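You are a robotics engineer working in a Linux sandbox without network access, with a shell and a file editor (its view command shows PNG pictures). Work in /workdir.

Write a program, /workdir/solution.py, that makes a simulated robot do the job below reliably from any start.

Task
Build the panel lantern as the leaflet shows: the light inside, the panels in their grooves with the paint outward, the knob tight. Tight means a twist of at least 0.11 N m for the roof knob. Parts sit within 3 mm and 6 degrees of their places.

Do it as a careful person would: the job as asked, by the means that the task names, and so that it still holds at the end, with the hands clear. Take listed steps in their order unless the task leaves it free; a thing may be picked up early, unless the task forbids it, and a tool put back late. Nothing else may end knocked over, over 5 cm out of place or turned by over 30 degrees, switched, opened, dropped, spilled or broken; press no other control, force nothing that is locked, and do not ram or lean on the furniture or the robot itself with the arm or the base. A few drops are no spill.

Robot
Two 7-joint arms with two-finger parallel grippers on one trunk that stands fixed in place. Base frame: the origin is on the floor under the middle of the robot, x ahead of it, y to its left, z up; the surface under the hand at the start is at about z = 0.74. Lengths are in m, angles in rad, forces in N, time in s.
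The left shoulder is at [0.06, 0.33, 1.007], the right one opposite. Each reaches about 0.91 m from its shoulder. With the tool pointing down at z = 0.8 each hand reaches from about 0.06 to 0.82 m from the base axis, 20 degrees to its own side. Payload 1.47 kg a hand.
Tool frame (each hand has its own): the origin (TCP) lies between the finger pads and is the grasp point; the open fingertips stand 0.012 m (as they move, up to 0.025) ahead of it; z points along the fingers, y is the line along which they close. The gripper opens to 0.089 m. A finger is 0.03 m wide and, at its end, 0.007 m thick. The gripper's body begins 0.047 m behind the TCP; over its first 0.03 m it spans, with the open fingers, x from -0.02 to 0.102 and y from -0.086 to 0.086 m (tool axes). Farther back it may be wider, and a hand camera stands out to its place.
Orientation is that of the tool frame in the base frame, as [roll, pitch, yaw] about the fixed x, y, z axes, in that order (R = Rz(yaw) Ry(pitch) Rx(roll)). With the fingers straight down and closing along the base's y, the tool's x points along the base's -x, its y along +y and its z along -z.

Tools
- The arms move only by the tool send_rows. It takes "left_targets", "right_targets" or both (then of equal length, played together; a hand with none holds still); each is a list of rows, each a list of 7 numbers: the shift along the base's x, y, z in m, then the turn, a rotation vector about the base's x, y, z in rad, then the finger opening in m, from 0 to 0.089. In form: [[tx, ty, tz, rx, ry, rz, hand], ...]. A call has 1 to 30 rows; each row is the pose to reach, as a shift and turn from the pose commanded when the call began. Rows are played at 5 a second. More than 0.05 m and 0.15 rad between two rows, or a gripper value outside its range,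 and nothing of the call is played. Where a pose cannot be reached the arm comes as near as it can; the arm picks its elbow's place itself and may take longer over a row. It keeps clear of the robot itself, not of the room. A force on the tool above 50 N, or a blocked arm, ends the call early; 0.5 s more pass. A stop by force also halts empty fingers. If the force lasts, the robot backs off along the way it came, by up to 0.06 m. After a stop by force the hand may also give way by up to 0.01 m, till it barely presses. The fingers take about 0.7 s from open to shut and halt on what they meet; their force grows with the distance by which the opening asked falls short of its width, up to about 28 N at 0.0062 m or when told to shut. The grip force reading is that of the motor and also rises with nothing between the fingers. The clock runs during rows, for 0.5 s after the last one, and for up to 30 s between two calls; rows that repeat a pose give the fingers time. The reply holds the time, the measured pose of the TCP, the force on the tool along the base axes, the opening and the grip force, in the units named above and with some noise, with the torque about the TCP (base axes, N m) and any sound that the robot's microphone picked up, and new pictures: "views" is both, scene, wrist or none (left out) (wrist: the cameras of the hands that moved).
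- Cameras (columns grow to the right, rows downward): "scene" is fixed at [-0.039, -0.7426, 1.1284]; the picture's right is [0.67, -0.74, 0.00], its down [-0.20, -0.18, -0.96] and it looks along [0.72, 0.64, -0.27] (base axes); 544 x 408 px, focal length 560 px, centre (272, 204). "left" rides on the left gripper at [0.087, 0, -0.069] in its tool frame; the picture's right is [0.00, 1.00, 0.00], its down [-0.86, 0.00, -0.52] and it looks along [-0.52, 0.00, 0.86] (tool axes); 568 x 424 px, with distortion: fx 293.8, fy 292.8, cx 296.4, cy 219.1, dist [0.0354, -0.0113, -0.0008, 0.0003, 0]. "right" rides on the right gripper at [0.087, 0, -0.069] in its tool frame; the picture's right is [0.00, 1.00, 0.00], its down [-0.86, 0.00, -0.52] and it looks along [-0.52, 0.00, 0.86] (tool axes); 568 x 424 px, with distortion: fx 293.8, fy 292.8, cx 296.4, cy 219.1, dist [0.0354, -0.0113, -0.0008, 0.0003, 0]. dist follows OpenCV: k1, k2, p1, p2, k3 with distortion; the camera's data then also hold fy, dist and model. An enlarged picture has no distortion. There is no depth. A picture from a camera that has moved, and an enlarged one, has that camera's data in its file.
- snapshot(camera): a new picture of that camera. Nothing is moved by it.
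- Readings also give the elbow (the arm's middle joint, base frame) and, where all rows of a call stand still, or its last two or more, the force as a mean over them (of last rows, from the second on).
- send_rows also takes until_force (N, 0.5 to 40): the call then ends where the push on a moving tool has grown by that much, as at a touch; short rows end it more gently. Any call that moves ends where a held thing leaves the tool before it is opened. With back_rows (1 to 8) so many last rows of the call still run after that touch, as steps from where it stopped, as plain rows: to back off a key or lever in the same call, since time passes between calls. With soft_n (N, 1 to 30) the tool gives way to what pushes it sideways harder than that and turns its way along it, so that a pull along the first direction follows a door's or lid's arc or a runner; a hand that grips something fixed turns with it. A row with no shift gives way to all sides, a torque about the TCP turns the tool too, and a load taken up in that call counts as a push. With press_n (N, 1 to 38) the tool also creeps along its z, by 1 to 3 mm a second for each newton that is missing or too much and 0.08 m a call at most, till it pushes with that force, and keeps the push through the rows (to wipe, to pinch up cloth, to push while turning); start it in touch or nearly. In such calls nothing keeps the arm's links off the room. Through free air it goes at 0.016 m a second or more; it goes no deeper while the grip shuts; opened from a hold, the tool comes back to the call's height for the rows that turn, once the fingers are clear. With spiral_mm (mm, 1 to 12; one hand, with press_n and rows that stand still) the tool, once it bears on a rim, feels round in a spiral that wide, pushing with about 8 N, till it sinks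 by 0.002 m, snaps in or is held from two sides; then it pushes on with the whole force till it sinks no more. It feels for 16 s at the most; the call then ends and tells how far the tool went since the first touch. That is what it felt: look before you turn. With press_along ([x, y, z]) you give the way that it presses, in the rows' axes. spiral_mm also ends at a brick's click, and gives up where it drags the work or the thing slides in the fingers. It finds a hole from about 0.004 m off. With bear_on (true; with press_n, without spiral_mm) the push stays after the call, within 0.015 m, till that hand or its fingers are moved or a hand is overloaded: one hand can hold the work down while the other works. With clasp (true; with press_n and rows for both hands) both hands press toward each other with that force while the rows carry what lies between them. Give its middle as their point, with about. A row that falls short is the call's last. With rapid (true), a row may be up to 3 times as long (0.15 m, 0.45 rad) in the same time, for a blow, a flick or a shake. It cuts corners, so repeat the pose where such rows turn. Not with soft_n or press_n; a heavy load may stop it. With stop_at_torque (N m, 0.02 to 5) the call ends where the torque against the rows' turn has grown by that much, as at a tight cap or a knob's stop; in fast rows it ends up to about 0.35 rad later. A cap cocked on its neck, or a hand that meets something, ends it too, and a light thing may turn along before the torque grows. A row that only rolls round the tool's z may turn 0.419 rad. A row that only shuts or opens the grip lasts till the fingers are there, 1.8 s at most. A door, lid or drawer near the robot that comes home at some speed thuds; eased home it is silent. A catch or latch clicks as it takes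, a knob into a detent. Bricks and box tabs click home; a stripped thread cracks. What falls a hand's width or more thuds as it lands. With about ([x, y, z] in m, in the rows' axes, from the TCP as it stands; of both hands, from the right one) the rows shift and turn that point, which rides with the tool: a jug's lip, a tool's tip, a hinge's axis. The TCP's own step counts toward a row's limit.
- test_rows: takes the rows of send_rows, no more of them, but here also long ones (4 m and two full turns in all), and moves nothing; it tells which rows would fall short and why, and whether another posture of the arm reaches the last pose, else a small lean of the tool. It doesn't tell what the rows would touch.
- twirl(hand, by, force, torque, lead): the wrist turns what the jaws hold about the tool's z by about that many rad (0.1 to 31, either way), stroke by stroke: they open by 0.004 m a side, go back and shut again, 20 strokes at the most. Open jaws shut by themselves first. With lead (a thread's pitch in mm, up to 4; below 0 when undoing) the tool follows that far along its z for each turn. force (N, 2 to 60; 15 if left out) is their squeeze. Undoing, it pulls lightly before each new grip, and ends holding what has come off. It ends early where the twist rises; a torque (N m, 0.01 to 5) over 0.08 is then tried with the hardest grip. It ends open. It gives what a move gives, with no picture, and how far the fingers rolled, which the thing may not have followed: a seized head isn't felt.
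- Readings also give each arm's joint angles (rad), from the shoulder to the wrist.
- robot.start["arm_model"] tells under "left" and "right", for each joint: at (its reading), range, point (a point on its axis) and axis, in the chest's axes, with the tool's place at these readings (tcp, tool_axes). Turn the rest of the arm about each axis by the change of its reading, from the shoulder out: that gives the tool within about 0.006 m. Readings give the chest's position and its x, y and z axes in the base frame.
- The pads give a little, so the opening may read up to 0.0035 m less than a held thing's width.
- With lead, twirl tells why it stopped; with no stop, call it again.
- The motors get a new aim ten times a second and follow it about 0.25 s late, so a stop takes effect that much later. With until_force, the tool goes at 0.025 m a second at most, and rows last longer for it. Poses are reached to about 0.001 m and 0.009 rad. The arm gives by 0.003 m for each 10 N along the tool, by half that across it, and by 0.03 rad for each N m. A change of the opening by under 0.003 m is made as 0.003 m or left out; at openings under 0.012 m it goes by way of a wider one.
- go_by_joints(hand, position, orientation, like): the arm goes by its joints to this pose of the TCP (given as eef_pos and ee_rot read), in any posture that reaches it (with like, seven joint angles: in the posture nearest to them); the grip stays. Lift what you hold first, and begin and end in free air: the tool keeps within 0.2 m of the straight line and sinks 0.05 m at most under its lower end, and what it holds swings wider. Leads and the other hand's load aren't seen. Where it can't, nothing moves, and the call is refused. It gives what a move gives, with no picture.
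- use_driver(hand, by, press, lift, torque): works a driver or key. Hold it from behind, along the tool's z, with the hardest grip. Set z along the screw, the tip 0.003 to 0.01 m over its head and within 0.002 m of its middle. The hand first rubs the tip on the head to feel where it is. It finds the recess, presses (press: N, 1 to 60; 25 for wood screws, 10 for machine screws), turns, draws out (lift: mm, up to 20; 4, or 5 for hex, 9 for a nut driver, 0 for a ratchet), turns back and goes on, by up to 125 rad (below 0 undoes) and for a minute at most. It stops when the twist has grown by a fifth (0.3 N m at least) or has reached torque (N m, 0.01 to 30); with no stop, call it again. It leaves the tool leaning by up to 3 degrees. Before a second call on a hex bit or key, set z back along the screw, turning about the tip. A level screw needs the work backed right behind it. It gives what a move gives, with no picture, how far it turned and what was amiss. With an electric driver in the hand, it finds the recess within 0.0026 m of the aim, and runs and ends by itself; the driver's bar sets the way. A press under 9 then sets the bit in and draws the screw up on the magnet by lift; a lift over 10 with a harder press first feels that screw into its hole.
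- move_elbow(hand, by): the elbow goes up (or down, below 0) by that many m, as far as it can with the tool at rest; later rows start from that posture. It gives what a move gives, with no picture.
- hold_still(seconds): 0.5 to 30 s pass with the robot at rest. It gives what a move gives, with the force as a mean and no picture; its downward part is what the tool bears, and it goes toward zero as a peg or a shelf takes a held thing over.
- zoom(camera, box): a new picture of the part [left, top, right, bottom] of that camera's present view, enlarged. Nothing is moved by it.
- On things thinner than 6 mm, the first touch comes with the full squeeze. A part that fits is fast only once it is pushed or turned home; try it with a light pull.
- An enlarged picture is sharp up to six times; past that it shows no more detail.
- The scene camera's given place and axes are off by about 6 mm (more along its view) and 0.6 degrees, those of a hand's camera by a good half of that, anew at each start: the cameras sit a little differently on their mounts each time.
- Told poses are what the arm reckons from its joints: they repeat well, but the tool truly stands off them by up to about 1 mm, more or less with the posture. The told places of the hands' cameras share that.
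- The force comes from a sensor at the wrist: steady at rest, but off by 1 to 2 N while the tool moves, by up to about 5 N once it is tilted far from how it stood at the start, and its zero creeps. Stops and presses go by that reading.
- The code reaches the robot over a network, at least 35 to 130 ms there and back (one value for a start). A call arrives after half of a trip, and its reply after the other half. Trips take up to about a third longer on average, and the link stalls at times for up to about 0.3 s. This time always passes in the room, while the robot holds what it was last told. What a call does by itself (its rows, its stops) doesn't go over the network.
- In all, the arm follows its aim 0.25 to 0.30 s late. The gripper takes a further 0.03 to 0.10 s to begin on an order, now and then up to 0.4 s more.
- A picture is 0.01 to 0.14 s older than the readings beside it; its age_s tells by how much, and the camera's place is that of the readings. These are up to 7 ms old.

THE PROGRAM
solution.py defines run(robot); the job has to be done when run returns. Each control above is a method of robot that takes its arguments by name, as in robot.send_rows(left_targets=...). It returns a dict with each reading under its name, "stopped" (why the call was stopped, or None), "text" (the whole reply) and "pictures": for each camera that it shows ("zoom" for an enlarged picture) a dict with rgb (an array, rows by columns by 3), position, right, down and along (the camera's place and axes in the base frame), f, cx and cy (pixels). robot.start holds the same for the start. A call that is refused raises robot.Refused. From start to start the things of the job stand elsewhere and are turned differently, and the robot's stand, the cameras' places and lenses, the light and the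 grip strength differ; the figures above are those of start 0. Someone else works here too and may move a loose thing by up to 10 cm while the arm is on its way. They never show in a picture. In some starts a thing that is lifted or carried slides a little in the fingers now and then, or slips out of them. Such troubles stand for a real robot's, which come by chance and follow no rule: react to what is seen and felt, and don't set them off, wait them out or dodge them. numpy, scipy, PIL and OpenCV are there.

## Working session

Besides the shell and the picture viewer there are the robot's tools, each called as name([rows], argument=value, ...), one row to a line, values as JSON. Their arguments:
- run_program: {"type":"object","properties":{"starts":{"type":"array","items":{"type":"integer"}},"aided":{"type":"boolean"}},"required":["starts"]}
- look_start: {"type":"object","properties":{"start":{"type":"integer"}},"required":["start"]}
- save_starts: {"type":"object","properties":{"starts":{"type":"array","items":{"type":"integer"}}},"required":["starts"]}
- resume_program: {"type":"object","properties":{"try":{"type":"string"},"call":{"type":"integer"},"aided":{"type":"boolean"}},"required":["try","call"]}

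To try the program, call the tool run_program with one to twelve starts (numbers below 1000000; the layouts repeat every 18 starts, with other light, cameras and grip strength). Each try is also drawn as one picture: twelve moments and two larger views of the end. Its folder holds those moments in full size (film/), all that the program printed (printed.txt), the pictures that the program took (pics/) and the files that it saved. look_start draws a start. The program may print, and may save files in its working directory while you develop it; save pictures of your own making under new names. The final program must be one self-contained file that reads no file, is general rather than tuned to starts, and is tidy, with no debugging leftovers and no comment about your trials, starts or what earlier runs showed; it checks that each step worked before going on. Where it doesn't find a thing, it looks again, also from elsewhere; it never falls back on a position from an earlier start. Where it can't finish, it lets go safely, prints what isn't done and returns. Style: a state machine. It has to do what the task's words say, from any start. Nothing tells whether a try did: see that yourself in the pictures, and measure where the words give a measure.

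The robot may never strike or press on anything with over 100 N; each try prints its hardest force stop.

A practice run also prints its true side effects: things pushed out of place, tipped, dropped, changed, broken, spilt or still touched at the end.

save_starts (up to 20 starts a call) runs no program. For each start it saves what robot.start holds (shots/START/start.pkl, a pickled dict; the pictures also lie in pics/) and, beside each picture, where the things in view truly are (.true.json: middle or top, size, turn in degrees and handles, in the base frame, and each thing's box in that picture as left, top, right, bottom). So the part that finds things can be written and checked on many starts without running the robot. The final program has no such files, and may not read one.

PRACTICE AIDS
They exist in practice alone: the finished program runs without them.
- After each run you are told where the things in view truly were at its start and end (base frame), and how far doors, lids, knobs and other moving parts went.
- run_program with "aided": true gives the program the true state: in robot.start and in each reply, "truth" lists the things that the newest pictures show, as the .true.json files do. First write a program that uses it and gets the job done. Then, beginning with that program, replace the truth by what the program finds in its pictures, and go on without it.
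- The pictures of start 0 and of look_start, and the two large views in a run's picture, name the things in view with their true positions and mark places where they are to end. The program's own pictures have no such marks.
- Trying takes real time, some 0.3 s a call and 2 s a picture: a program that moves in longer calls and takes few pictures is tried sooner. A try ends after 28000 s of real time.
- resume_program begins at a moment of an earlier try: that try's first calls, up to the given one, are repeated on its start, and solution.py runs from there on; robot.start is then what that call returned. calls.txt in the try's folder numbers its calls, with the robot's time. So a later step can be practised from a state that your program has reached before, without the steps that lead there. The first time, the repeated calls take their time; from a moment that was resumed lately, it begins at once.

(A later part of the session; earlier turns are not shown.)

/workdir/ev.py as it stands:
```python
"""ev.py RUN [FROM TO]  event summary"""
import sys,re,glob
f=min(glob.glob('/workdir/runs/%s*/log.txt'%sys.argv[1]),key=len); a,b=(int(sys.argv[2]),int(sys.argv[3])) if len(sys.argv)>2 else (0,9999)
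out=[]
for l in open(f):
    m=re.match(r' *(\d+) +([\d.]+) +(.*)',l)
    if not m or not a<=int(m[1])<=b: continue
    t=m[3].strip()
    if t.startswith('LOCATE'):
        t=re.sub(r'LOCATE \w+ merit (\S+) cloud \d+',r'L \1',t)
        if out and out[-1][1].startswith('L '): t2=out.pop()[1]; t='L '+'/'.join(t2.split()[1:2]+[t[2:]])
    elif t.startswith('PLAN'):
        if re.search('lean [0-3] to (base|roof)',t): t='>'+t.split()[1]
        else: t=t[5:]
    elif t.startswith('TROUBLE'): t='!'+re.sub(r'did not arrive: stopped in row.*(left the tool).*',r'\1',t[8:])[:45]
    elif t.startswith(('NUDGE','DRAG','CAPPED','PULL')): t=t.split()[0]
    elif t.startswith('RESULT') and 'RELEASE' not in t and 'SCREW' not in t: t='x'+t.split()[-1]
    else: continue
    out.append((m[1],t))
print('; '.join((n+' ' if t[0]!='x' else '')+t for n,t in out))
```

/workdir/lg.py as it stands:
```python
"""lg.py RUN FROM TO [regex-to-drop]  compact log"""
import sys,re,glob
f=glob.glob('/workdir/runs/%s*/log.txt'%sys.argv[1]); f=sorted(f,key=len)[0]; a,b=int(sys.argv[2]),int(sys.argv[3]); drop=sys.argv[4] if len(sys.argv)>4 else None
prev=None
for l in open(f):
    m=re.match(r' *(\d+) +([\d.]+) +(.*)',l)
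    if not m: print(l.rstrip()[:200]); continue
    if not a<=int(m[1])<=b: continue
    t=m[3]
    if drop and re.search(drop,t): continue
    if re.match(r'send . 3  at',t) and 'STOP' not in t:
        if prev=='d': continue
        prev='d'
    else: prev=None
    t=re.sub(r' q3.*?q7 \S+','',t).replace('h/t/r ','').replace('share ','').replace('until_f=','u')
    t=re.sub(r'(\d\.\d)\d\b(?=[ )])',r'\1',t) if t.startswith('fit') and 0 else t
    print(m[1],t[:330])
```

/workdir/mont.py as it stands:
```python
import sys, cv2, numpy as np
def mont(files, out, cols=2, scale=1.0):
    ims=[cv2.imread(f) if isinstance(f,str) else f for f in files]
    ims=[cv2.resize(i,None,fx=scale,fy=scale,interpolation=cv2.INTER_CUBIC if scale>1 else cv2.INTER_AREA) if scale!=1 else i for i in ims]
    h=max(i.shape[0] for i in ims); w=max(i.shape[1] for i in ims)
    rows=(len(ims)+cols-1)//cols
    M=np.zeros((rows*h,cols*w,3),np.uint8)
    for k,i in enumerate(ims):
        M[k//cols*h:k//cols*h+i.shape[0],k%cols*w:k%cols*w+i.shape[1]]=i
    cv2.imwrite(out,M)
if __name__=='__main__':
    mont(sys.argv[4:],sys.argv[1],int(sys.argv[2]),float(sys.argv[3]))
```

```bash
cd /workdir; ls runs/043_start231 runs/043_start231/film | head -40; python3 ev.py 043_start234 | tail -5
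```

```text
runs/043_start231:
calls.txt
film
film.png
log.txt
ov_006.jpg
ov_009.jpg
ov_011.jpg
ov_013.jpg
ov_015.jpg
ov_017.jpg
ov_020.jpg
ov_022.jpg
ov_024.jpg
ov_026.jpg
ov_028.jpg
ov_032.jpg
ov_037.jpg
ov_040.jpg
ov_044.jpg
ov_052.jpg
ov_054.jpg
ov_061.jpg
ov_063.jpg
ov_065.jpg
ov_071.jpg
ov_073.jpg
ov_075.jpg
ov_077.jpg
ov_081.jpg
ov_086.jpg
ov_088.jpg
ov_095.jpg
ov_101.jpg
ov_104.jpg
ov_105.jpg
ov_109.jpg
ov_114.jpg
ov_116.jpg
ov_123.jpg
48 DRAG; 59 >light; 85 >post; 124 >post; 145 >post; 180 L 0.15/0.80 mid 557 -73 820 lean 0 T -0.7 -0.1 -0.1 y0 t0; 182 >post; 229 >post; 262 >panel; 298 L 0.62/0.72 mid 564 113 796 lean 38 T 0.8 -0.4 -0.1 y1 t38; 300 panel lean 39 to table lean 65 w 75 ov 34; 305 !the panel is not where it was; 330 L 0.76/0.81 mid 564 113 796 lean 38 T 0.8 -0.4 0.2 y1 t38; 332 panel lean 39 to table lean 65 w 75 ov 34; 337 !the panel is not where it was; 362 L 0.75/0.80 mid 564 113 796 lean 38 T 0.7 -0.4 -0.0 y1 t38; 364 panel lean 39 to table lean 65 w 75 ov 34; 369 !the panel is not where it was; 394 L 0.75/0.79 mid 564 113 796 lean 39 T 0.7 -0.3 0.2 y1 t38; 397 !the paint of a panel is not seen; 405 !the paint of a panel is not seen; 413 !the paint of a panel is not seen; 421 !the paint of a panel is not seen; 429 !the paint of a panel is not seen; 437 !the paint of a panel is not seen
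```

```bash
cd /workdir; ls runs/043_start231/ov_* | tail -12 | tr '\n' ' '; ls runs/043_start234/ov_* | tail -22 | tr '\n' ' '; python3 lg.py 043_start231 520 560 | cut -c1-170 | head -70
```

```text
runs/043_start231/ov_917.jpg runs/043_start231/ov_923.jpg runs/043_start231/ov_925.jpg runs/043_start231/ov_927.jpg runs/043_start231/ov_937.jpg runs/043_start231/ov_939.jpg runs/043_start231/ov_946.jpg runs/043_start231/ov_948.jpg runs/043_start231/ov_950.jpg runs/043_start231/ov_956.jpg runs/043_start231/ov_958.jpg runs/043_start231/ov_960.jpg runs/043_start234/ov_396.jpg runs/043_start234/ov_397.jpg runs/043_start234/ov_399.jpg runs/043_start234/ov_401.jpg runs/043_start234/ov_404.jpg runs/043_start234/ov_405.jpg runs/043_start234/ov_407.jpg runs/043_start234/ov_409.jpg runs/043_start234/ov_412.jpg runs/043_start234/ov_413.jpg runs/043_start234/ov_415.jpg runs/043_start234/ov_417.jpg runs/043_start234/ov_420.jpg runs/043_start234/ov_421.jpg runs/043_start234/ov_423.jpg runs/043_start234/ov_425.jpg runs/043_start234/ov_428.jpg runs/043_start234/ov_429.jpg runs/043_start234/ov_431.jpg runs/043_start234/ov_433.jpg runs/043_start234/ov_436.jpg runs/043_start234/ov_437.jpg 521 send r 3  at 645.4 -213.4 925.9 78.1 -4.7 -0.0 F [-0.5  0.2  0.3] Tz -0.03 gap 88.8 
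523 send r 4  at 566.9 -196.6 925.5 78.1 -4.7 -0.0 F [-0.2  0.2  0.2] Tz -0.02 gap 88.8 
524 LOCATE roof merit 0.71 cloud 861 mid 559 -250 760 lean 152 T 0.0 -0.4 -0.6 y-0 t152
524 HUNT the roof 
524 ARRANGE the roof 
524 CHOOSE the roof 
524 NUDGE the roof 
525 send r 21  at 636.5 -244.6 909.4 -75.6 -0.4 -0.0 F [-0.6  0.1  0.4] Tz -0.04 gap 0.0 
526 send r 3  at 642.8 -249.4 907.6 -90.0 0.2 0.1 F [-0.5 -0.1  0.2] Tz -0.04 gap 0.0 
527 send r 24 u6 at 643.0 -249.4 805.5 -89.9 0.2 0.1 F [-0.7 -0.2  0.8] Tz -0.02 gap 0.0 
528 send r 20 u3 at 643.0 -249.4 788.2 -89.9 0.2 -0.0 F [-0.6 -0.1  0.7] Tz -0.02 gap 0.0 STOP row 20 (right hand): the force on the tool changed by as mu
529 send r 2  at 643.0 -249.3 789.0 -89.9 0.2 0.1 F [-0.4  0.   0.2] Tz -0.02 gap 0.0 
530 send r 3 u4 at 631.2 -249.2 789.2 -89.9 0.2 0.1 F [ 0.  -0.1  0.3] Tz -0.03 gap 0.0 
531 send r 3 u4 at 619.3 -249.1 788.6 -89.9 0.2 0.1 F [-0.1  0.1  0.2] Tz -0.01 gap 0.0 
532 send r 3 u4 at 607.2 -249.4 788.4 -89.9 0.2 0.1 F [-0.2  0.1  0.1] Tz -0.04 gap 0.0 
533 send r 2  at 611.5 -249.6 790.5 -89.9 0.2 -0.0 F [-0.5  0.2  0.4] Tz -0.02 gap 0.0 
533 SURVEY the roof 
534 send r 18  at 509.9 -250.0 1110.0 -0.1 30.1 0.3 F [-0.5  0.4  0.8] Tz -0.07 gap 0.0 
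536 send l 11  at 510.1 130.2 1109.7 0.1 29.8 -0.3 F [-1.3 -0.3  1.2] Tz 0.01 gap 17.9 
537 fit base [535] 0.88 n 727 d (-0.11 0.13 0.36 | 0.00 0.00 0.08) at 550.2 -71.5 740.4 T 0.8 -0.5 -0.4 y-0 t0
537 fit base [537] 0.86 n 709 d (1.35 -0.25 0.68 | 0.00 0.00 0.28) at 551.6 -72.0 740.7 T -0.6 0.0 -0.7 y-1 t0
537 fit panel block [535] 1.00 n 112 d (-0.06 -0.16 -0.18 | 0.00 0.00 0.05) at 567.2 71.2 739.8 T 0.8 -0.2 0.2 y-0 t0
537 fit panel block [537] 1.00 n 109 d (0.84 0.60 0.02 | 0.00 0.00 0.20) at 568.0 70.4 740.0 T -0.0 0.6 -0.0 y-0 t0
537 fit post block [535] 0.88 n 66 d (0.92 0.82 -0.01 | 0.00 0.00 -0.04) at 691.1 -256.5 740.0 T -0.1 -0.5 0.0 y-0 t0
537 fit post block [537] 0.83 n 53 d (2.99 0.08 0.04 | 0.00 0.00 0.38) at 693.2 -257.2 740.0 T -2.2 0.2 -0.0 y-1 t0
537 fit knob [535] 0.92 n 59 d (-0.07 0.38 0.00 | 0.00 0.00 0.00) at 708.5 -351.6 740.0 T -0.5 -0.4 -0.5 y0 t0
537 fit knob [537] 0.00 n 0 d (0.00 0.00 0.00 | 0.00 0.00 0.00) at 708.6 -352.0 740.0 T -0.6 -0.0 -0.5 y0 t0
537 HUNT the roof 
538 send l 11  at 379.3 420.4 1079.6 0.1 29.8 -0.3 F [-1.1 -0.5  1.2] Tz 0.02 gap 17.9 
539 send r 7  at 483.5 -257.3 931.2 9.7 25.0 0.2 F [-0.7  0.5  0.6] Tz -0.07 gap 88.8 
541 send r 3  at 444.4 -263.4 936.0 9.7 25.1 0.2 F [-0.5  0.2  0.6] Tz -0.05 gap 88.8 
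543 send r 4  at 523.1 -249.8 927.3 9.7 25.0 0.1 F [-0.5  0.3  0.6] Tz -0.07 gap 88.8 
545 send r 3  at 490.5 -296.3 931.0 9.7 25.1 0.2 F [-0.6  0.4  0.8] Tz -0.06 gap 88.8 
547 send r 4  at 477.3 -217.2 931.1 9.7 25.0 0.1 F [-0.6  0.2  0.6] Tz -0.06 gap 88.8 
548 LOCATE roof merit 0.74 cloud 660 mid 530 -252 760 lean 152 T 0.4 -0.0 -0.6 y-0 t152
549 send r 12  at 538.8 -203.2 926.6 79.2 -4.9 0.0 F [-0.6  0.   0.3] Tz -0.02 gap 88.8 
551 send r 3  at 532.7 -235.4 949.8 79.2 -4.9 0.0 F [-0.6 -0.1  0.3] Tz -0.02 gap 88.8 
553 send r 4  at 544.7 -171.6 902.7 79.2 -4.9 0.0 F [-0.6  0.   0.6] Tz -0.02 gap 88.8 
555 send r 3  at 578.7 -211.6 926.4 79.2 -4.8 -0.0 F [-0.5  0.2  0.2] Tz -0.02 gap 88.8 
557 send r 4  at 499.4 -196.3 926.0 79.2 -4.9 -0.1 F [-0.7 -0.2  0.2] Tz -0.02 gap 88.8 
558 LOCATE roof merit 0.75 cloud 1370 mid 530 -252 760 lean 152 T 0.3 -0.1 -0.6 y-0 t152
558 HUNT the roof 
558 ARRANGE the roof 
558 CHOOSE the roof 
558 NUDGE the roof 
559 send r 6  at 404.4 -225.2 1086.8 79.2 -4.8 -0.2 F [-0.6  0.   0.2] Tz -0.02 gap 88.8 
560 go_b r 0  at 404.6 -225.5 1086.5 16.9 10.1 0.2 F [-0.6  0.2  0.4] Tz -0.02 gap 88.8 
```

```bash
cd /workdir; cat src/30_vision.py | sed -n 150,274p
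```

```text
            lever = np.maximum(lever, np.abs(slopes).max(0))
    dice, best = np.random.default_rng(0), np.zeros((1, 6))
    spread = np.minimum(1, 0.6 * reach / np.maximum(lever * slack, 1e-9)) * (slack > 0)
    for narrow in (1, 0.4, 0.15) if tables else ():
        trials = np.vstack([best, dice.choice(best, 1000) + dice.normal(size=(1000, 6)) * spread * narrow])
        hits = [merit[np.arange(len(merit)), np.clip(np.rint(trials * slack @ slopes.T + merit.shape[1] // 2),
                                                     0, merit.shape[1] - 1).astype(int)] for slopes, merit in tables]
        best = trials[np.argsort(0.008 * (trials ** 2).sum(1) - np.hstack(hits).mean(1))[:12]]
    return best[0]


def fit(shots, shape, guess, slack=ON_TABLE, things=(), reach=3 * MM, about=np.eye(4), mount_slack=None):
    """Moves a shape until its edges lie on those of the pictures; with mount_slack the camera's mount too.

    The slack counts along and round the axes of `about`, a pose in the shape's frame.
    The result tells which share of how many edge samples lie on an edge.
    """
    slack = np.concatenate([slack, np.zeros(6) if mount_slack is None else mount_slack])
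    if not shape.period and lean_of(guess) < 0.1:
        slack[5] = 0
        slack[2] *= slack[3] > 0
    arm, mount = shots[0].arm, shots[0].arm.mount
    change, m = np.zeros(12), guess
    if mount_slack is None:
        change[:6] = scan(shots, shape, guess, slack[:6], things, reach, about)
        m, reach = guess @ about @ pose(*(change * slack)[:6].reshape(2, 3)) @ inverse(about), 1.2 * MM
    reaches = [reach] + list(np.geomspace(reach, 0.7 * MM, 2 + int(np.log2(max(reach / MM, 1)) * 1.5))) + [0.7 * MM]
    for reach in reaches:
        found, count = [], 0
        for shot in shots:
            points, directions = visible_edges(shot, shape, m, things)
            count += len(points)
            if len(points):
                planes, ok, pixel = shot.edge_planes(carry(m, points), directions @ m[:3, :3].T, reach)
                found.append((shot, carry(inverse(about), points[ok]), planes[ok], pixel[ok]))
        if sum(len(points) for _, points, _, _ in found) < 6:
            return Fit(guess, 0.0, count)
        pixel = np.concatenate([f[3] for f in found])
        scale = np.maximum(0.3 * reach, 0.4 * pixel)
        for _ in range(5):
            misses, slopes = [], []
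            for shot, points, planes, _ in found:
                to_camera = inverse(shot.eye) @ m @ about
                seen, own = carry(to_camera, points), planes @ to_camera[:3, :3]
                misses.append((planes * seen).sum(1))
                slopes.append(np.hstack([own, np.cross(points, own), -planes, -np.cross(seen, planes)]))
            misses, slopes = np.concatenate(misses), np.concatenate(slopes) * slack
            weights = 1 / (4 * scale ** 2 + 4 * misses ** 2)
            change -= np.linalg.solve(slopes.T * weights @ slopes + np.eye(12), slopes.T * weights @ misses + change)
            step = change * slack
            m = guess @ about @ pose(step[:3], step[3:6]) @ inverse(about)
            if mount_slack is not None:
                arm.mount = mount @ pose(step[6:9], step[9:])
    close = np.abs(misses) < np.maximum((0.35 if shape.period else 0.6) * MM, 0.9 * pixel)
    return Fit(m, float(close.sum() / count), count)


def best_fit(shots, shape, guesses, *limits):
    """Fits from one guess after the other till one is good; a later one has to be clearly better."""
    best = None
    for guess in guesses:
        result = fit(shots, shape, guess, *limits)
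        if best is None or result.share * min(1, result.count / max(best.count, 1)) > best.share + 0.08:
            best = result
        if best.share > (0.87 if shape in (PANEL, PANEL_END_ON) else 0.8):
            break
    return best


def grooves_ahead(shot, m):
    """A post's pose, turned by quarters until its grooves are those that the shot shows from above."""
    steps = []
    for k in range(4):
        walls = grid(np.arange(6, 9.1, 0.5), [-3.5, -1.5, 1.5, 3.5], 104) * MM
        colours = np.log(shot.sample(shot.rgb, shot.project(carry(m @ upright(0, 0, 0, k * QUARTER), walls))) + 5)
        steps.append(np.abs(colours[:, ::2] - colours[:, 1::2]).mean())
    k = max(range(4), key=lambda k: min(steps[k], steps[(k + 1) % 4]))
    if min(steps[k], steps[(k + 1) % 4]) < 1.6 * max(steps[k - 1], steps[k - 2]):
        raise Trouble('the grooves of a post are not seen')
    return m @ upright(0, 0, 0, k * QUARTER)


def paint_ahead(shot, m, things):
    """A panel's pose, turned round if need be so that its paint is where the shot shows it."""
    eye = carry(inverse(m), shot.eye[:3, 3])
    face = carry(m, [(x * side * MM, 2 * MM * np.sign(eye[1]), z * MM)
                     for x in range(20, 33, 2) for side in (1, -1) for z in range(24, 72, 2)])
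    face = face[shot.sees(face, things)]
    bare = shot.sample(shot.colours['wood'], shot.project(face)[None]).mean() if len(face) > 40 else 0.5
    if abs(eye[1]) < 0.04 or 0.4 < bare < 0.7:
        raise Trouble('the paint of a panel is not seen')
    return m if (bare < 0.5) == (eye[1] < 0) else m @ upright(0, 0, 0, np.pi)


def search(shots, shape, low, high, yaws=None, most=4, more_probes=(), z=TABLE_Z, step=3 * MM):
    """Upright poses between two corners where the colours suit the shape, the best first, with their scores."""
    if yaws is None:
        yaws = np.arange(0, shape.period, 4 * DEG) if shape.period else [0.0]
    probes = shape.probes + list(more_probes)
    pad = int(max(np.hypot(*point[:2]) for _, point in probes) / step) + 2
    xs, ys = (a + step * np.arange(-pad, round((b - a) / step) + 1 + pad) for a, b in zip(low, high))
    maps = {}
    for colour, level in {(colour, point[2]) for colour, point in probes}:
        total = weight = 0
        for shot in shots:
            pixels = shot.project(grid(xs, ys, z + level))
            seen = shot.inside(pixels)
            total, weight = total + shot.sample(shot.colours[colour], pixels) * seen, weight + seen
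        maps[colour, level] = ((total + 0.003) / (weight + 0.01)).astype(np.float32)
    scores = np.zeros((len(yaws), len(xs) - 2 * pad, len(ys) - 2 * pad), np.float32)
    for score, yaw in zip(scores, yaws):
        sums, counts, turn = [0, 0], [0, 0], upright(0, 0, 0, yaw)
        for colour, point in probes:
            i, j = pad + np.round(carry(turn, point)[:2] / step).astype(int)
            around = colour == 'table'
            sums[around] = sums[around] + maps[colour, point[2]][i:i + score.shape[0], j:j + score.shape[1]]
            counts[around] += 1
        score[:] = sums[0] / counts[0] * (0.4 + 0.6 * sums[1] / counts[1] if counts[1] else 1)
    scores = gaussian_filter1d(gaussian_filter1d(scores, 0.7, axis=1), 0.7, axis=2)
    out, apart = [], int(0.5 * shape.radius / step) + 1
    for _ in range(most):
        k, i, j = np.unravel_index(scores.argmax(), scores.shape)
        out.append((upright(xs[i + pad], ys[j + pad], z, yaws[k]), float(scores[k, i, j])))
        scores[:, max(i - apart, 0):i + apart + 1, max(j - apart, 0):j + apart + 1] = 0
    return out
```

```bash
cd /workdir; python3 mont.py /tmp/m1.png 3 0.8 runs/043_start231/ov_{948,950,956}.jpg runs/043_start234/ov_{397,405,413}.jpg; python3 lg.py 043_start234 294 310 | cut -c1-200; python3 lg.py 043_start231 440 492 | cut -c1-170 | grep -v fit
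```

```text
295 send l 3  at 625.8 121.9 925.9 46.7 -4.6 0.4 F [ 0.   0.2 -0.4] Tz -0.02 gap 88.7 
297 send l 4  at 568.2 177.1 925.3 46.7 -4.6 0.4 F [ 0.  -0.2 -0.4] Tz -0.03 gap 88.7 
298 LOCATE panel merit 0.72 cloud 1792 mid 564 113 796 lean 38 T 0.8 -0.4 -0.1 y1 t38
298 HUNT panel 1 
298 ARRANGE panel 1 
298 CHOOSE panel 1 
299 send l 10  at 455.0 107.3 981.1 -2.4 30.1 0.1 F [-0.1  0.1  0. ] Tz -0.05 gap 88.7 
300 fit panel [300] 0.90 n 105 d (0.22 0.08 -0.40 | -0.27 -0.11 -0.05) at 537.5 106.8 761.3 T 0.7 -0.3 0.4 y0 t38
300 PAINT bare 0.02 n 336 eye -0.242
300 PAINT T 0.7 -0.3 0.4 y0 t38
300 PLAN panel lean 39 to table lean 65 w 75 ov 34
300 PICK panel 1 right panel try 0
301 send l 11  at 379.4 420.7 1079.6 0.1 30.1 0.4 F [ 0.  -0.3 -0.2] Tz -0.02 gap 88.7 
302 send r 18  at 564.1 116.1 900.4 9.4 1.3 -3.0 F [-0.7 -0.4  0.6] Tz 0.02 gap 85.7 
303 send r 2  at 563.8 115.9 899.6 9.4 1.2 -3.0 F [-0.3 -0.2  0.2] Tz 0.01 gap 85.2 
304 send r 15 u6 at 563.8 115.3 837.9 9.4 1.2 -3.1 F [-0.6 -0.4  0.2] Tz 0.02 gap 85.2 
305 fit panel [305] 0.27 n 96 d (0.42 0.07 0.13 | 5.68 -1.07 1.80) at 537.7 106.4 761.3 T 4.2 -0.2 -2.2 y-2 t38
305 TROUBLE the panel is not where it was
305 RECOVER panel 1 right panel try 0
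305 SURVEY panel 1 
306 send r 17  at 510.2 -250.3 1109.7 -0.2 29.9 0.1 F [-0.5 -0.2  0.3] Tz 0.02 gap 85.7 
308 send l 11  at 509.7 129.8 1109.3 0.1 30.1 0.4 F [-0.2 -0.1 -0.2] Tz -0.02 gap 88.7 
309 fit base [307] 0.94 n 83 d (2.90 0.44 -0.37 | 0.00 0.00 -0.17) at 590.6 -21.7 739.6 T -1.6 0.7 0.4 y1 t0
309 fit base [309] 0.90 n 81 d (0.37 0.61 -0.22 | 0.00 0.00 0.11) at 588.1 -21.3 739.8 T 0.9 0.3 0.2 y0 t0
309 fit roof [307] 0.78 n 167 d (0.32 0.22 0.65 | 0.00 0.00 0.03) at 657.2 -386.9 740.6 T -0.2 0.9 -0.6 y0 t0
309 fit roof [309] 0.00 n 0 d (0.00 0.00 0.00 | 0.00 0.00 0.00) at 657.0 -387.2 740.0 T -0.0 1.2 0.0 y1 t0
309 fit panel block [307] 0.89 n 61 d (1.65 3.02 0.17 | 0.00 0.00 -0.01) at 606.8 127.7 740.2 T -1.8 1.3 -0.2 y0 t0
309 fit panel block [309] 0.85 n 80 d (0.14 0.26 0.31 | 0.00 0.00 0.04) at 603.9 128.8 740.3 T 1.1 0.2 -0.3 y0 t0
309 fit post block [307] 1.00 n 66 d (0.43 -1.42 0.04 | 0.00 0.00 0.01) at 707.8 -220.8 740.0 T -0.8 0.8 -0.0 y1 t0
309 fit post block [309] 0.84 n 61 d (-1.64 -0.38 0.30 | 0.00 0.00 0.24) at 705.6 -220.0 740.3 T 1.4 -0.0 -0.3 y0 t0
309 fit knob [307] 0.80 n 56 d (0.54 -0.17 0.00 | 0.00 0.00 0.00) at 480.9 -141.0 740.0 T -0.9 -0.0 -0.5 y0 t0
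309 fit knob [309] 0.73 n 66 d (-1.44 -0.58 0.00 | 0.00 0.00 0.00) at 478.9 -141.4 740.0 T 1.1 0.4 -0.5 y0 t0
309 HUNT panel 1 
310 send r 8  at 379.4 -420.6 1080.3 -0.2 29.9 0.1 F [-0.4 -0.1  0.3] Tz 0.02 gap 85.7 
440 send l 9 u4 at 450.7 -1.3 1029.0 -14.9 -0.7 -44.2 F [ 0.  -0.3 -1.2] Tz -0.03 gap 21.6 
441 send l 1  at 450.5 -1.4 1029.0 -15.1 -0.6 -44.2 F [ 0.  -0.2 -0.7] Tz -0.12 gap 4.0 
442 send r 1  at 444.3 -20.8 1030.8 75.1 45.1 0.1 F [ 0.  -0.5 -0.2] Tz -0.01 gap 85.6 
443 send r 5  at 429.7 -76.0 1087.2 75.1 45.1 0.1 F [ 0.2 -0.6 -0.4] Tz 0.02 gap 85.6 
443 ALIGN panel 4 left panel try 0
444 send r 12  at 379.7 -420.9 1079.7 -0.1 30.1 0.2 F [-0.5  0.5  1. ] Tz -0.07 gap 85.6 
445 send l 14  at 533.5 -44.1 992.9 -61.7 -0.3 -18.9 F [ 0.   0.1 -1.1] Tz -0.01 gap 4.0 
446 move l 0 by=0.15 at 534.0 -43.8 992.8 -61.6 -0.2 -19.0 F [ 0.4  0.  -1.2] Tz -0.03 gap 4.0 
447 send l 7  at 533.7 -43.9 992.7 -62.4 0.2 -18.7 F [ 0.3  0.1 -1. ] Tz -0.03 gap 4.0 
447 TROUBLE the left hand does not reach where it should
447 RECOVER panel 4 left panel try 0
448 send l 1  at 534.0 -43.8 992.9 -62.3 0.2 -18.7 F [ 0.3  0.  -0.9] Tz -0.03 gap 4.0 
448 ALIGN panel 4 left panel try 0
449 send l 8  at 342.4 107.0 1087.4 -62.1 -0.0 -18.6 F [ 0.6  0.1 -1.2] Tz -0.03 gap 4.0 
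450 go_b l 0  at 342.8 107.2 1086.9 -38.4 10.1 0.0 F [-0.9 -0.2  0.6] Tz 0.01 gap 4.0 
451 send l 2  at 342.7 107.2 1087.3 -38.4 10.1 0.0 F [-0.4  0.3  0.4] Tz -0.01 gap 4.0 
452 send l 11  at 594.0 -77.5 967.2 -96.9 -0.1 0.0 F [-0.2  0.1  0. ] Tz -0.02 gap 4.0 
454 send l 6 u4 at 593.4 -78.4 940.5 -96.3 -0.1 -0.0 F [-0.5  0.4  0. ] Tz -0.02 gap 4.0 
456 send l 3  at 592.9 -78.9 939.1 -96.3 -0.6 0.1 F [-0.2  0.  -0.1] Tz -0.01 gap 4.0 
468 send l 3  at 592.9 -78.2 939.2 -96.6 -0.7 0.1 F [-0.5  0.2 -0.3] Tz -0.02 gap 4.0 
480 INSERT panel 4 left panel try 0
481 send l 8 u3 at 593.4 -78.8 931.6 -96.6 -0.7 0.1 F [ 0.3 -0.1 -0.3] Tz -0.02 gap 4.0 
482 send l 30 u4 at 593.4 -78.9 845.5 -96.6 -0.6 0.2 F [-0.2 -0.2  0.6] Tz -0.01 gap 4.0 STOP row 30 (left hand): the force on the tool changed by as muc
482 RESULT panel try 0 RELEASE off x -0.19..-0.18 y -0.37..-0.20 left -0.0
482 RELEASE panel 4 left panel try 0
483 send l 1  at 593.4 -78.9 845.4 -96.6 -0.6 0.2 F [-0.3 -0.2 -0.1] Tz -0.01 gap 17.9 
484 send l 4  at 593.1 -78.5 870.1 -96.6 -0.6 0.1 F [-0.1  0.1 -0.2] Tz -0.02 gap 17.9 
484 CHECK the roof left panel try 0
485 send l 12  at 522.3 -49.8 917.6 -39.1 30.3 -0.5 F [-1.  -0.2  0.6] Tz 0.04 gap 17.9 
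486 CHOOSE the roof 
487 send l 16  at 379.6 420.2 1079.2 0.1 29.8 -0.3 F [-1.2 -0.7  1.3] Tz 0.05 gap 17.9 
488 send r 8  at 484.7 -347.4 901.1 -2.2 25.0 0.3 F [-0.5  0.4  0.9] Tz -0.05 gap 85.6 
489 PLAN roof lean 0 to base w 36 ov 17
489 PICK the roof right roof try 0
490 send r 9  at 529.6 -348.3 903.5 40.9 0.1 0.2 F [-0.4  0.3  0.3] Tz -0.03 gap 59.5 
491 send r 2  at 529.4 -348.4 903.5 40.8 0.1 0.2 F [-0.4  0.3  0.3] Tz -0.02 gap 59.5 
492 send r 18 u6 at 529.3 -347.8 814.3 40.8 0.1 0.2 F [-0.3  0.3  0.3] Tz -0.03 gap 59.5 
```

View /tmp/m1.png

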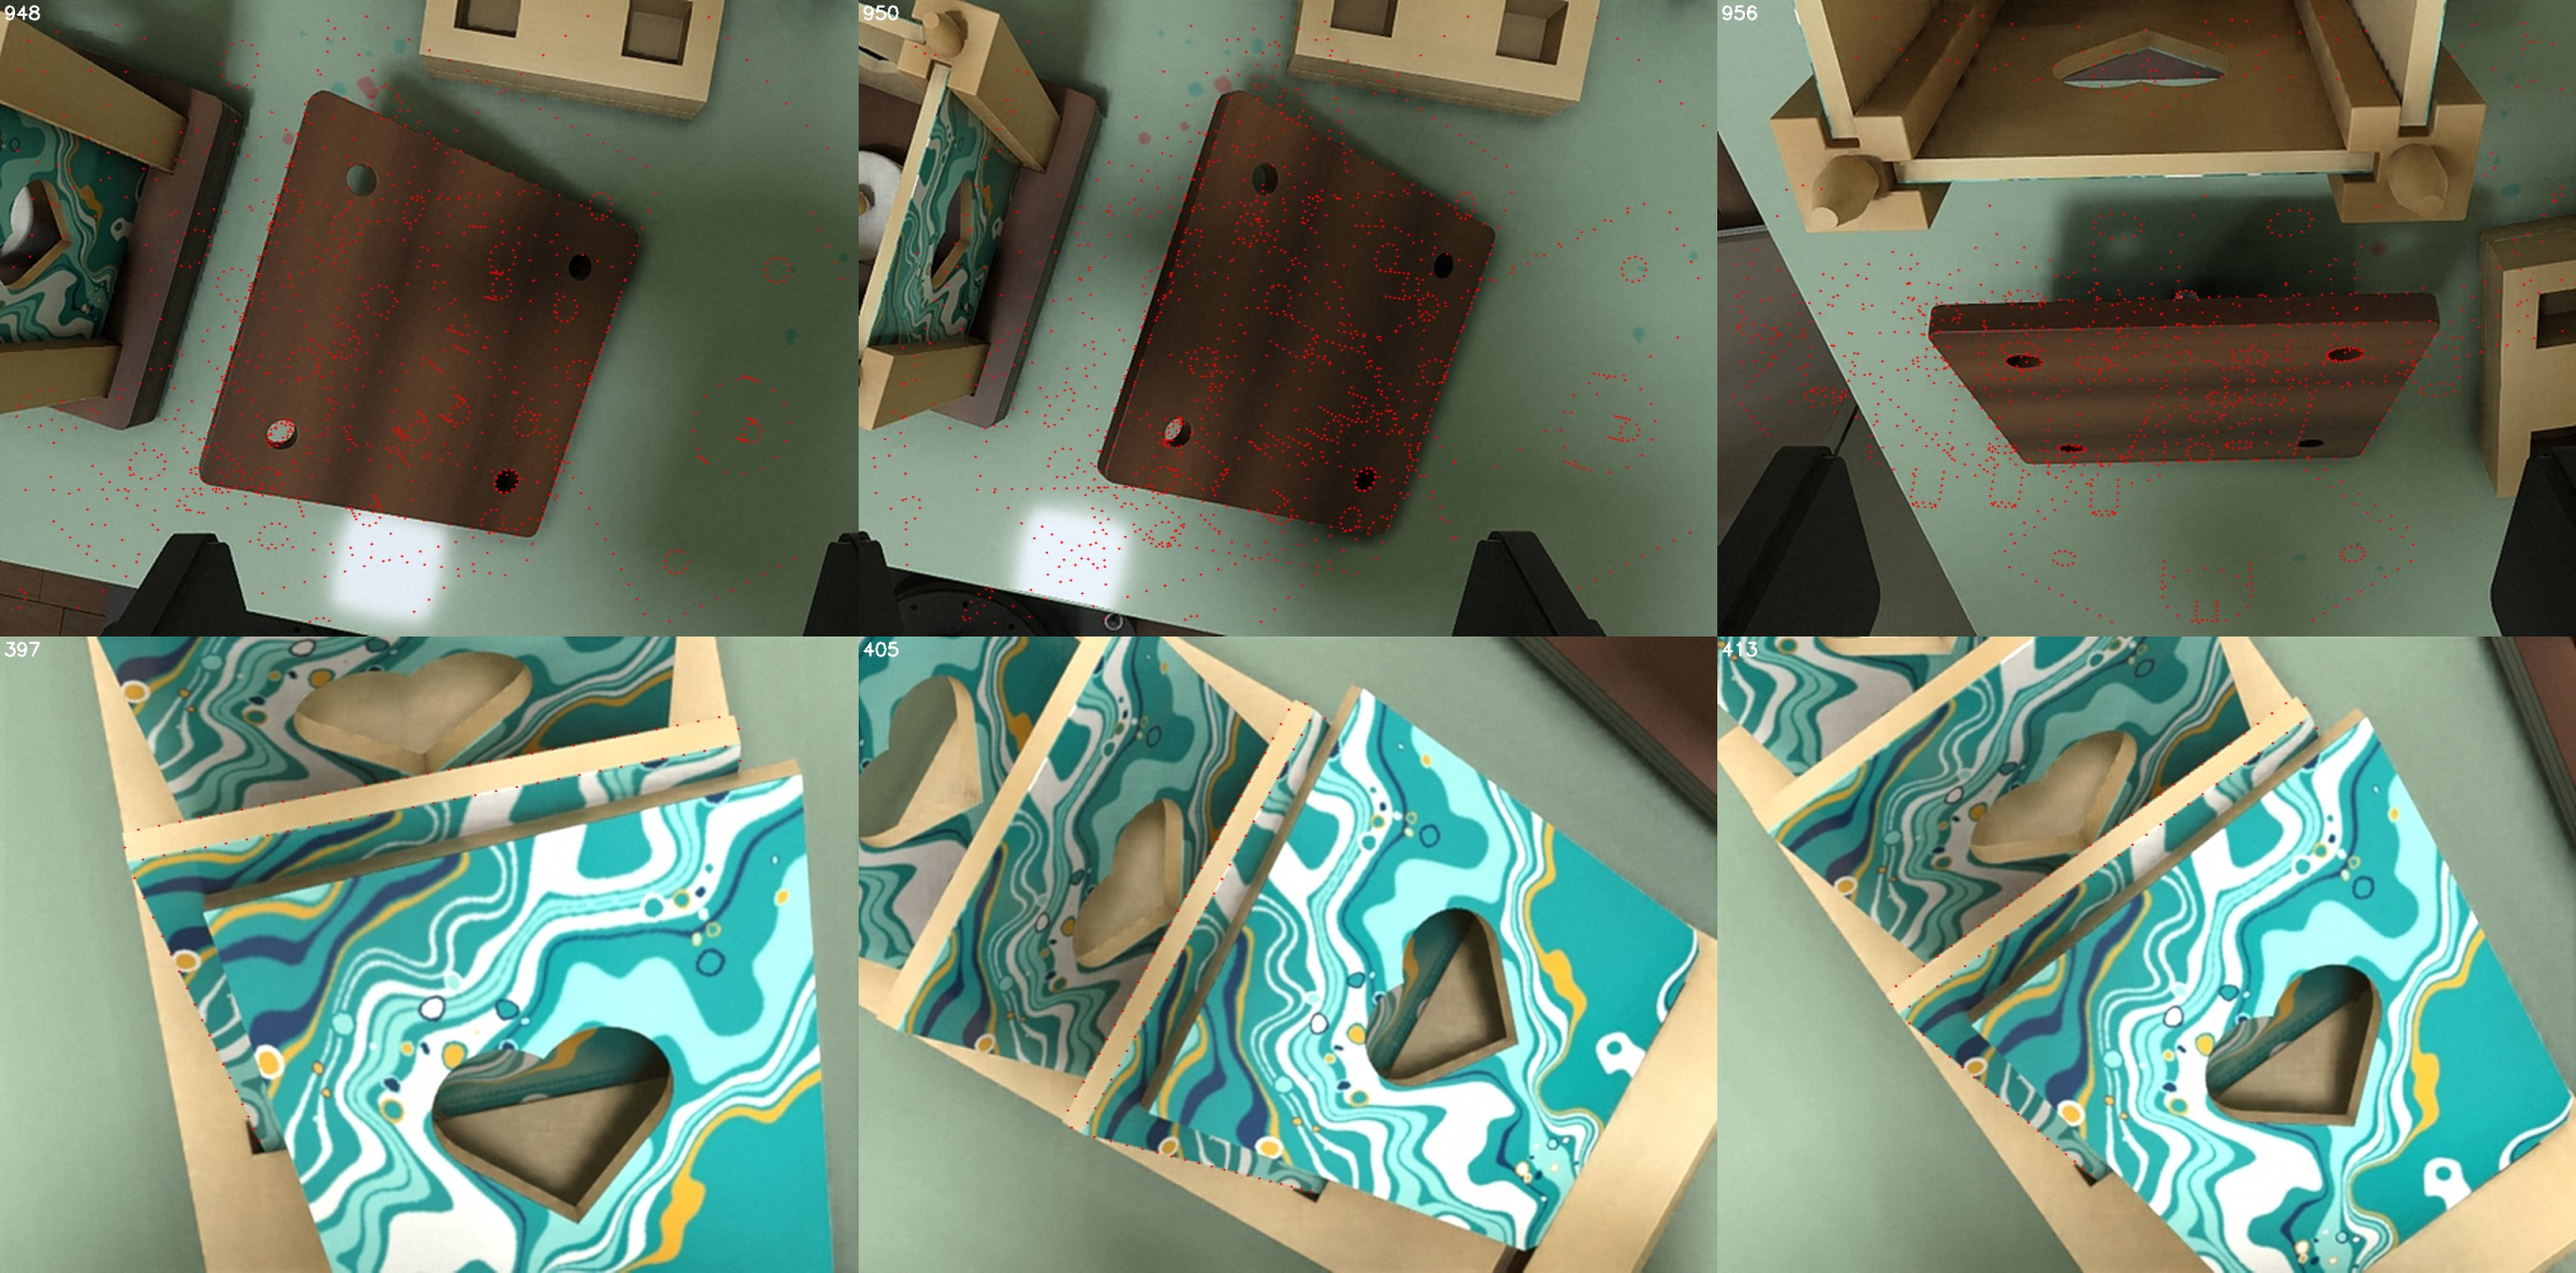

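```bash
cd /workdir; python3 mont.py /tmp/m1.png 3 0.6 runs/043_start234/ov_{300,305,337}.jpg; cat src/50_bench.py; sed -n 150,248p src/20_shapes.py
```

```text
# ---------------------------------------------------------------- the bench

class Bench:
    """Where everything is, and how much room is left between the things."""

    def __init__(self):
        loose = [Thing(shape, np.eye(4)) for shape in (BASE, ROOF, PANEL_BLOCK, POST_BLOCK, LIGHT, KNOB, LEAFLET)]
        self.base, self.roof, self.panel_block, self.post_block, self.light, self.knob, self.leaflet = loose
        self.posts = [Thing(POST, m, self.post_block) for m in POST_HOLES]
        self.panels = [Thing(PANEL, m, self.panel_block) for m in PANEL_SLOTS]
        self.all = loose + self.posts + self.panels
        self.parts = [self.light, self.roof, self.knob] + self.posts + self.panels
        self.lost = set(loose)
        self.fallen = set()     # those of the lost that may lie anyhow
        self.table = None       # its outline

    def things(self, but=()):
        """All whose place is known."""
        return [t for t in self.all if t not in self.lost and t not in but and not any(map(t.rides_on, self.lost))]

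    def lose(self, part):
        part.ride_with(None)
        self.lost.add(part)
        self.fallen.add(part)

    def gaps(self, points, but=(), most=0.03):
        """The distance from each point to the nearest thing, up to `most`."""
        points = np.asarray(points)
        gaps = np.full(len(points), most)
        for thing in self.things(but):
            m, solids = thing.pose, thing.shape.solids
            local = carry(inverse(m), points)
            near = ((local > solids[:, 0].min(0) - most) & (local < solids[:, 1].max(0) + most)).all(1)
            if near.any():
                gaps[near] = np.minimum(gaps[near], distance_to(points[near], m, solids))
        return gaps

    def room(self, points, but=(), most=0.03):
        return self.gaps(points, but, most).min(initial=most)

    def is_free(self, points, part):
        """Which points of a hand have room beside them, and a little under them."""
        return (self.gaps(points + 1.7 * MM * UP, [part], 3 * MM) >= 2 * MM) & (points[:, 2] > TABLE_Z + 0.3 * MM)

    def free_height(self):
        """Above it nothing stands but the leaflet."""
        tops = [t.points[:, 2].max() for t in self.things([self.leaflet]) if not isinstance(t.carrier, Arm)]
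        return max(tops + [TABLE_Z + 0.125]) + 0.018

    def inside_table(self, points):
        return min(cv2.pointPolygonTest(self.table, (float(x), float(y)), True) for x, y in points[:, :2])

    def outline_table(self, shots):
        plane = grid(np.arange(0.3, 0.95, 0.003), np.arange(-0.7, 0.5, 0.003), TABLE_Z)
        green = 0
        for shot in shots:
            pixels = shot.project(plane)
            green = green | (shot.sample(shot.colours['table'], pixels) > 0.7) & shot.inside(pixels)
        green = cv2.morphologyEx(green.astype(np.uint8), cv2.MORPH_OPEN, np.ones((9, 9)))
        count, patches, stats, _ = cv2.connectedComponentsWithStats(green)
        if count < 2:
            raise Trouble('the table is not seen')
        largest = patches == 1 + stats[1:, cv2.CC_STAT_AREA].argmax()
        self.table = cv2.convexHull(plane[largest][:, :2].astype(np.float32))

    def fit(self, shots, thing, slack=ON_TABLE, reach=3 * MM):
        """Fits a thing near its known pose; once panels hide the base, it counts as one with all that is built on it."""
        is_walled = any(t.seat is not None for t in self.panels)
        riders = [t for t in self.all if t.rides_on(thing) and t.seat is not None and is_walled]
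        shape = thing.shape.joined([(t.shape, inverse(thing.pose) @ t.expected) for t in riders])
        leans = (0, 1.4, -1.4, 2.8, -2.8, 4.2, -4.2, 6, -6, 8, -8) if shape is PANEL else [0]      # its edges lie close together
        guesses = [thing.expected @ pose(turn=(lean * DEG, 0, 0)) for lean in leans]
        level = inverse(shifted(thing.pose, -thing.place))
        return best_fit(shots, shape, guesses, slack, self.things(riders + [thing]), reach, level)

    def refit(self, shots, thing, *limits, share=0.6):
        """Corrects a thing's pose by the pictures; tells whether they show it there."""
        result = self.fit(shots, thing, *limits)
        if result.share >= share and result.count >= 12:
            thing.pose = result.pose
            return True
        return False

    def find(self, shots, thing, low=(0.4, -0.6), high=(0.9, 0.36)):
        """Looks for a loose thing between two corners; tells whether it was found."""
        shape, before, options = thing.shape, thing.pose, []
        self.lost.discard(thing)
        riders = [t for t in self.all if t.rides_on(thing)]
        if thing is self.leaflet:
            options = [(score, m) for m, score in
                       search(shots, shape, (0.7, -0.3), (0.95, 0.3), np.arange(-20, 21, 2) * DEG, 1) if score > 0.4]
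        else:
            probes = [(colour, np.round(carry(t.local, p), 3)) for t in riders for colour, p in t.shape.probes]
            if self.roof in riders:
                places = [(m @ inverse(ROOF_SEAT), score) for m, score in search(shots, ROOF, low, high, z=TABLE_Z + ROOF_SEAT[2, 3])]
            else:
                places = search(shots, shape, low, high, most=5, more_probes=probes)
            for m, score in places:
                if shape.period:
                    m = m @ upright(0, 0, 0, -shape.period * round(wrap(yaw_of(m) - yaw_of(before)) / shape.period))
                thing.pose = m
                if score < 0.3 or self.room(thing.points, riders + [thing, self.leaflet]) < -0.009:
                    continue
                for shot, reach in itertools.product(shots, (3 * MM, 7 * MM)):
                    found, share, count = self.fit([shot], thing, ON_TABLE, reach)
                    if share >= 0.6 and count >= 0.25 * len(shape.edges) and score * share > 0.3:
                        options.append((score * share * count / (count + 20), found))
        thing.pose = max(options, key=lambda option: option[0])[1] if options else before
        if not options:
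            self.lost.add(thing)
        return bool(options)

    def unexplained(self, cloud):
        """The points of a cloud that lie over the table and belong to no known thing."""
        clear = (self.gaps(cloud[:, 0]) > 3.3 * MM) & (cloud[:, 0, 2] < TABLE_Z + 0.18)
        if self.leaflet not in self.lost:
            clear &= distance_to(cloud[:, 0], self.leaflet.pose, LEAFLET.solids) > 0.012
        return cloud[[bool(ok) and self.inside_table(point[None]) > -0.02 for ok, point in zip(clear, cloud[:, 0])]]

    def locate(self, part, shots, cloud, hunches):
        """The merit and the pose of the best explanation of a cloud and its pictures by a lost part."""
        shape, things = part.shape, self.things()

        def judge(guess):
            m, share, count = fit(shots, shape, guess, freedom(3, 3, 3, 4, 4, 4), things, 3 * MM, pose(shape.middle))
            sunk = max(0, TABLE_Z - carry(m, shape.skin)[:, 2].min())
            if (any(t.shape is shape and length(t.middle - carry(m, shape.middle)) < 7 * MM for t in things)
                    or self.room([carry(m, shape.middle)]) < -3 * MM or sunk > 4 * MM):
                return 0.0, m
            covered = (np.abs(distance_to(cloud[:, 0], m, shape.solids)) < 2.5 * MM).sum()
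            return share * count / (count + 60) * max((covered + 5) / (covered + 15), 0.8 * share ** 2), shifted(m, sunk * UP)

        guesses = hunches + [m for clump in clumps(cloud)[:4] for m in poses_in(clump, shape)]
        if not guesses:
            return 0.0, None
        merit, best = max(map(judge, guesses), key=lambda option: option[0])
        return max(map(judge, lookalikes(shape, best)), key=lambda option: option[0]) if merit > 0.3 else (merit, best)
POST_SEATS = [upright(x * MM, y * MM, 8 * MM, np.pi + k * QUARTER) for k, (x, y) in enumerate(SOCKETS)]
PANEL_SEATS = [upright(0, 0, 0, k * QUARTER) @ upright(0, 43 * MM, 22 * MM, np.pi) for k in range(4)]
ROOF_SEAT = upright(0, 0, 112 * MM)
KNOB_SEAT = upright(0, 0, 28 * MM)

# How far a part travels inside what takes it.
ENTRY = {LIGHT: 6 * MM, POST: 14 * MM, PANEL: 90 * MM, ROOF: 12 * MM, KNOB: 12 * MM}

# `pads` is a pose in the part's frame between the pads, its y the way they close; `slack` counts along its axes.
Grasp = collections.namedtuple('Grasp', 'tool pads width opening overlap slack cost')


def tool_at(pads, width, tilt, depth, aside=0.0):
    """The tool's pose in the part's frame with the fingertips `depth` beyond the middle of the pads."""
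    return pads @ tool_pose((0, 0, 0), 0, tilt) @ pose((aside, 0, depth - tip_ahead(width)))


def grasps(width, opening, top, depth, headings, tilts, slack):
    """Ways to take an upright part, the fingertips twice `depth` below its `top`; the first tilt is the best."""
    return [Grasp(tool_at(pads, width * MM, tilt * DEG, depth * MM), pads, width * MM, opening * MM, 2 * depth * MM,
                  slack, 0.25 * rank)
            for pads in holds(top - depth, headings) for rank, tilt in enumerate(tilts)]


def holds(height, headings, x=0):
    return [upright(x * MM, 0, height * MM, heading * DEG) for heading in headings]


ROUND, SQUARE = range(0, 360, 30), range(0, 360, 90)
FOR_BUILDING = {LIGHT: grasps(38, 62, 20, 6, ROUND, [0], freedom(2, 1.5, 2, 0.3, 0.5, 0)),
                POST: grasps(20, 40, 104, 16, SQUARE, [20, 10, 30, 0], freedom(3, 1.5, 1, 0.5, 3, 0.6)),
                PANEL: grasps(4, 22, 88, 14, [0, 180], [0], freedom(0.5, 1.5, 1.3, 0.5, 0.7, 0.5)),
                ROOF: grasps(36, 60, 28, 8.5, SQUARE, [0], freedom(2, 1.5, 1, 1, 2, 3)),
                KNOB: grasps(27.5, 52, 26, 8, ROUND, [0], freedom(2, 1.5, 2, 0.3, 0.5, 0))}

# Where a part can be held however it lies: poses of the pads, width, opening, and half the length that is there to hold.
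FOR_MOVING = {LIGHT: [(holds(10, ROUND), 38, 56, 10)],
              POST: [(holds(84, SQUARE) + holds(52, SQUARE) + holds(20, SQUARE), 20, 34, 18)],
              PANEL: [([m for z in (44, 70, 18) for m in holds(z, [90, 270])], 75, 86, 17),
                      ([m for x, z in ((0, 74), (24, 74), (-24, 74), (24, 44), (-24, 44), (24, 14), (-24, 14), (0, 14))
                        for m in holds(z, [0, 180], x)], 4, 18, 12)],
              ROOF: [(holds(19, ROUND), 36, 56, 8),
                     ([upright(0, 0, 0, heading * DEG) @ pose((50 * MM, 0, 4 * MM), (roll, 0, 0))
                       for heading in SQUARE for roll in (QUARTER, -QUARTER)], 8, 24, 12)],
              KNOB: [(holds(20.5, ROUND), 27.5, 46, 5.5)]}
# The lean from which a part still comes to stand when it is let go on the table.
RIGHTS_ITSELF = {LIGHT: 42 * DEG, POST: DEG, PANEL: -1, ROOF: 56 * DEG, KNOB: 6 * DEG}


class Thing:
    """A thing that lies on the table or rides with a carrier: a block, the base or a hand."""

    def __init__(self, shape, place, carrier=None):
        self.shape, self.carrier, self.local = shape, carrier, place
        self.seat = None            # on its carrier, once it is built in
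        self.origin = None          # its pose when it was last picked up

    @property
    def pose(self):
        return self.carrier.pose @ self.local if self.carrier else self.local

    @pose.setter
    def pose(self, m):
        self.local = squared_up(inverse(self.carrier.pose) @ m if self.carrier else m)

    @property
    def stands(self):
        """Whether it stands upright on the table."""
        return self.carrier is None and lean_of(self.local) < 3 * DEG and abs(self.local[2, 3] - TABLE_Z) < 3 * MM

    @property
    def expected(self):
        """The pose that fits start from, so that their small errors do not add up."""
        if self.seat is not None:
            return self.carrier.pose @ self.seat
        return upright(*self.place[:2], TABLE_Z, yaw_of(self.pose)) if self.stands else self.pose

    @property
    def place(self):
        return self.pose[:3, 3]

    @property
    def middle(self):
        return carry(self.pose, self.shape.middle)

    @property
    def points(self):
        return carry(self.pose, self.shape.skin)

    def rides_on(self, thing):
        return self.carrier is thing or isinstance(self.carrier, Thing) and self.carrier.rides_on(thing)

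    def ride_with(self, carrier):
        m = self.pose
        self.carrier, self.seat = carrier, None
        self.pose = m

    def build_in(self, host, seat):
        self.carrier, self.local, self.seat = host, seat, seat
```

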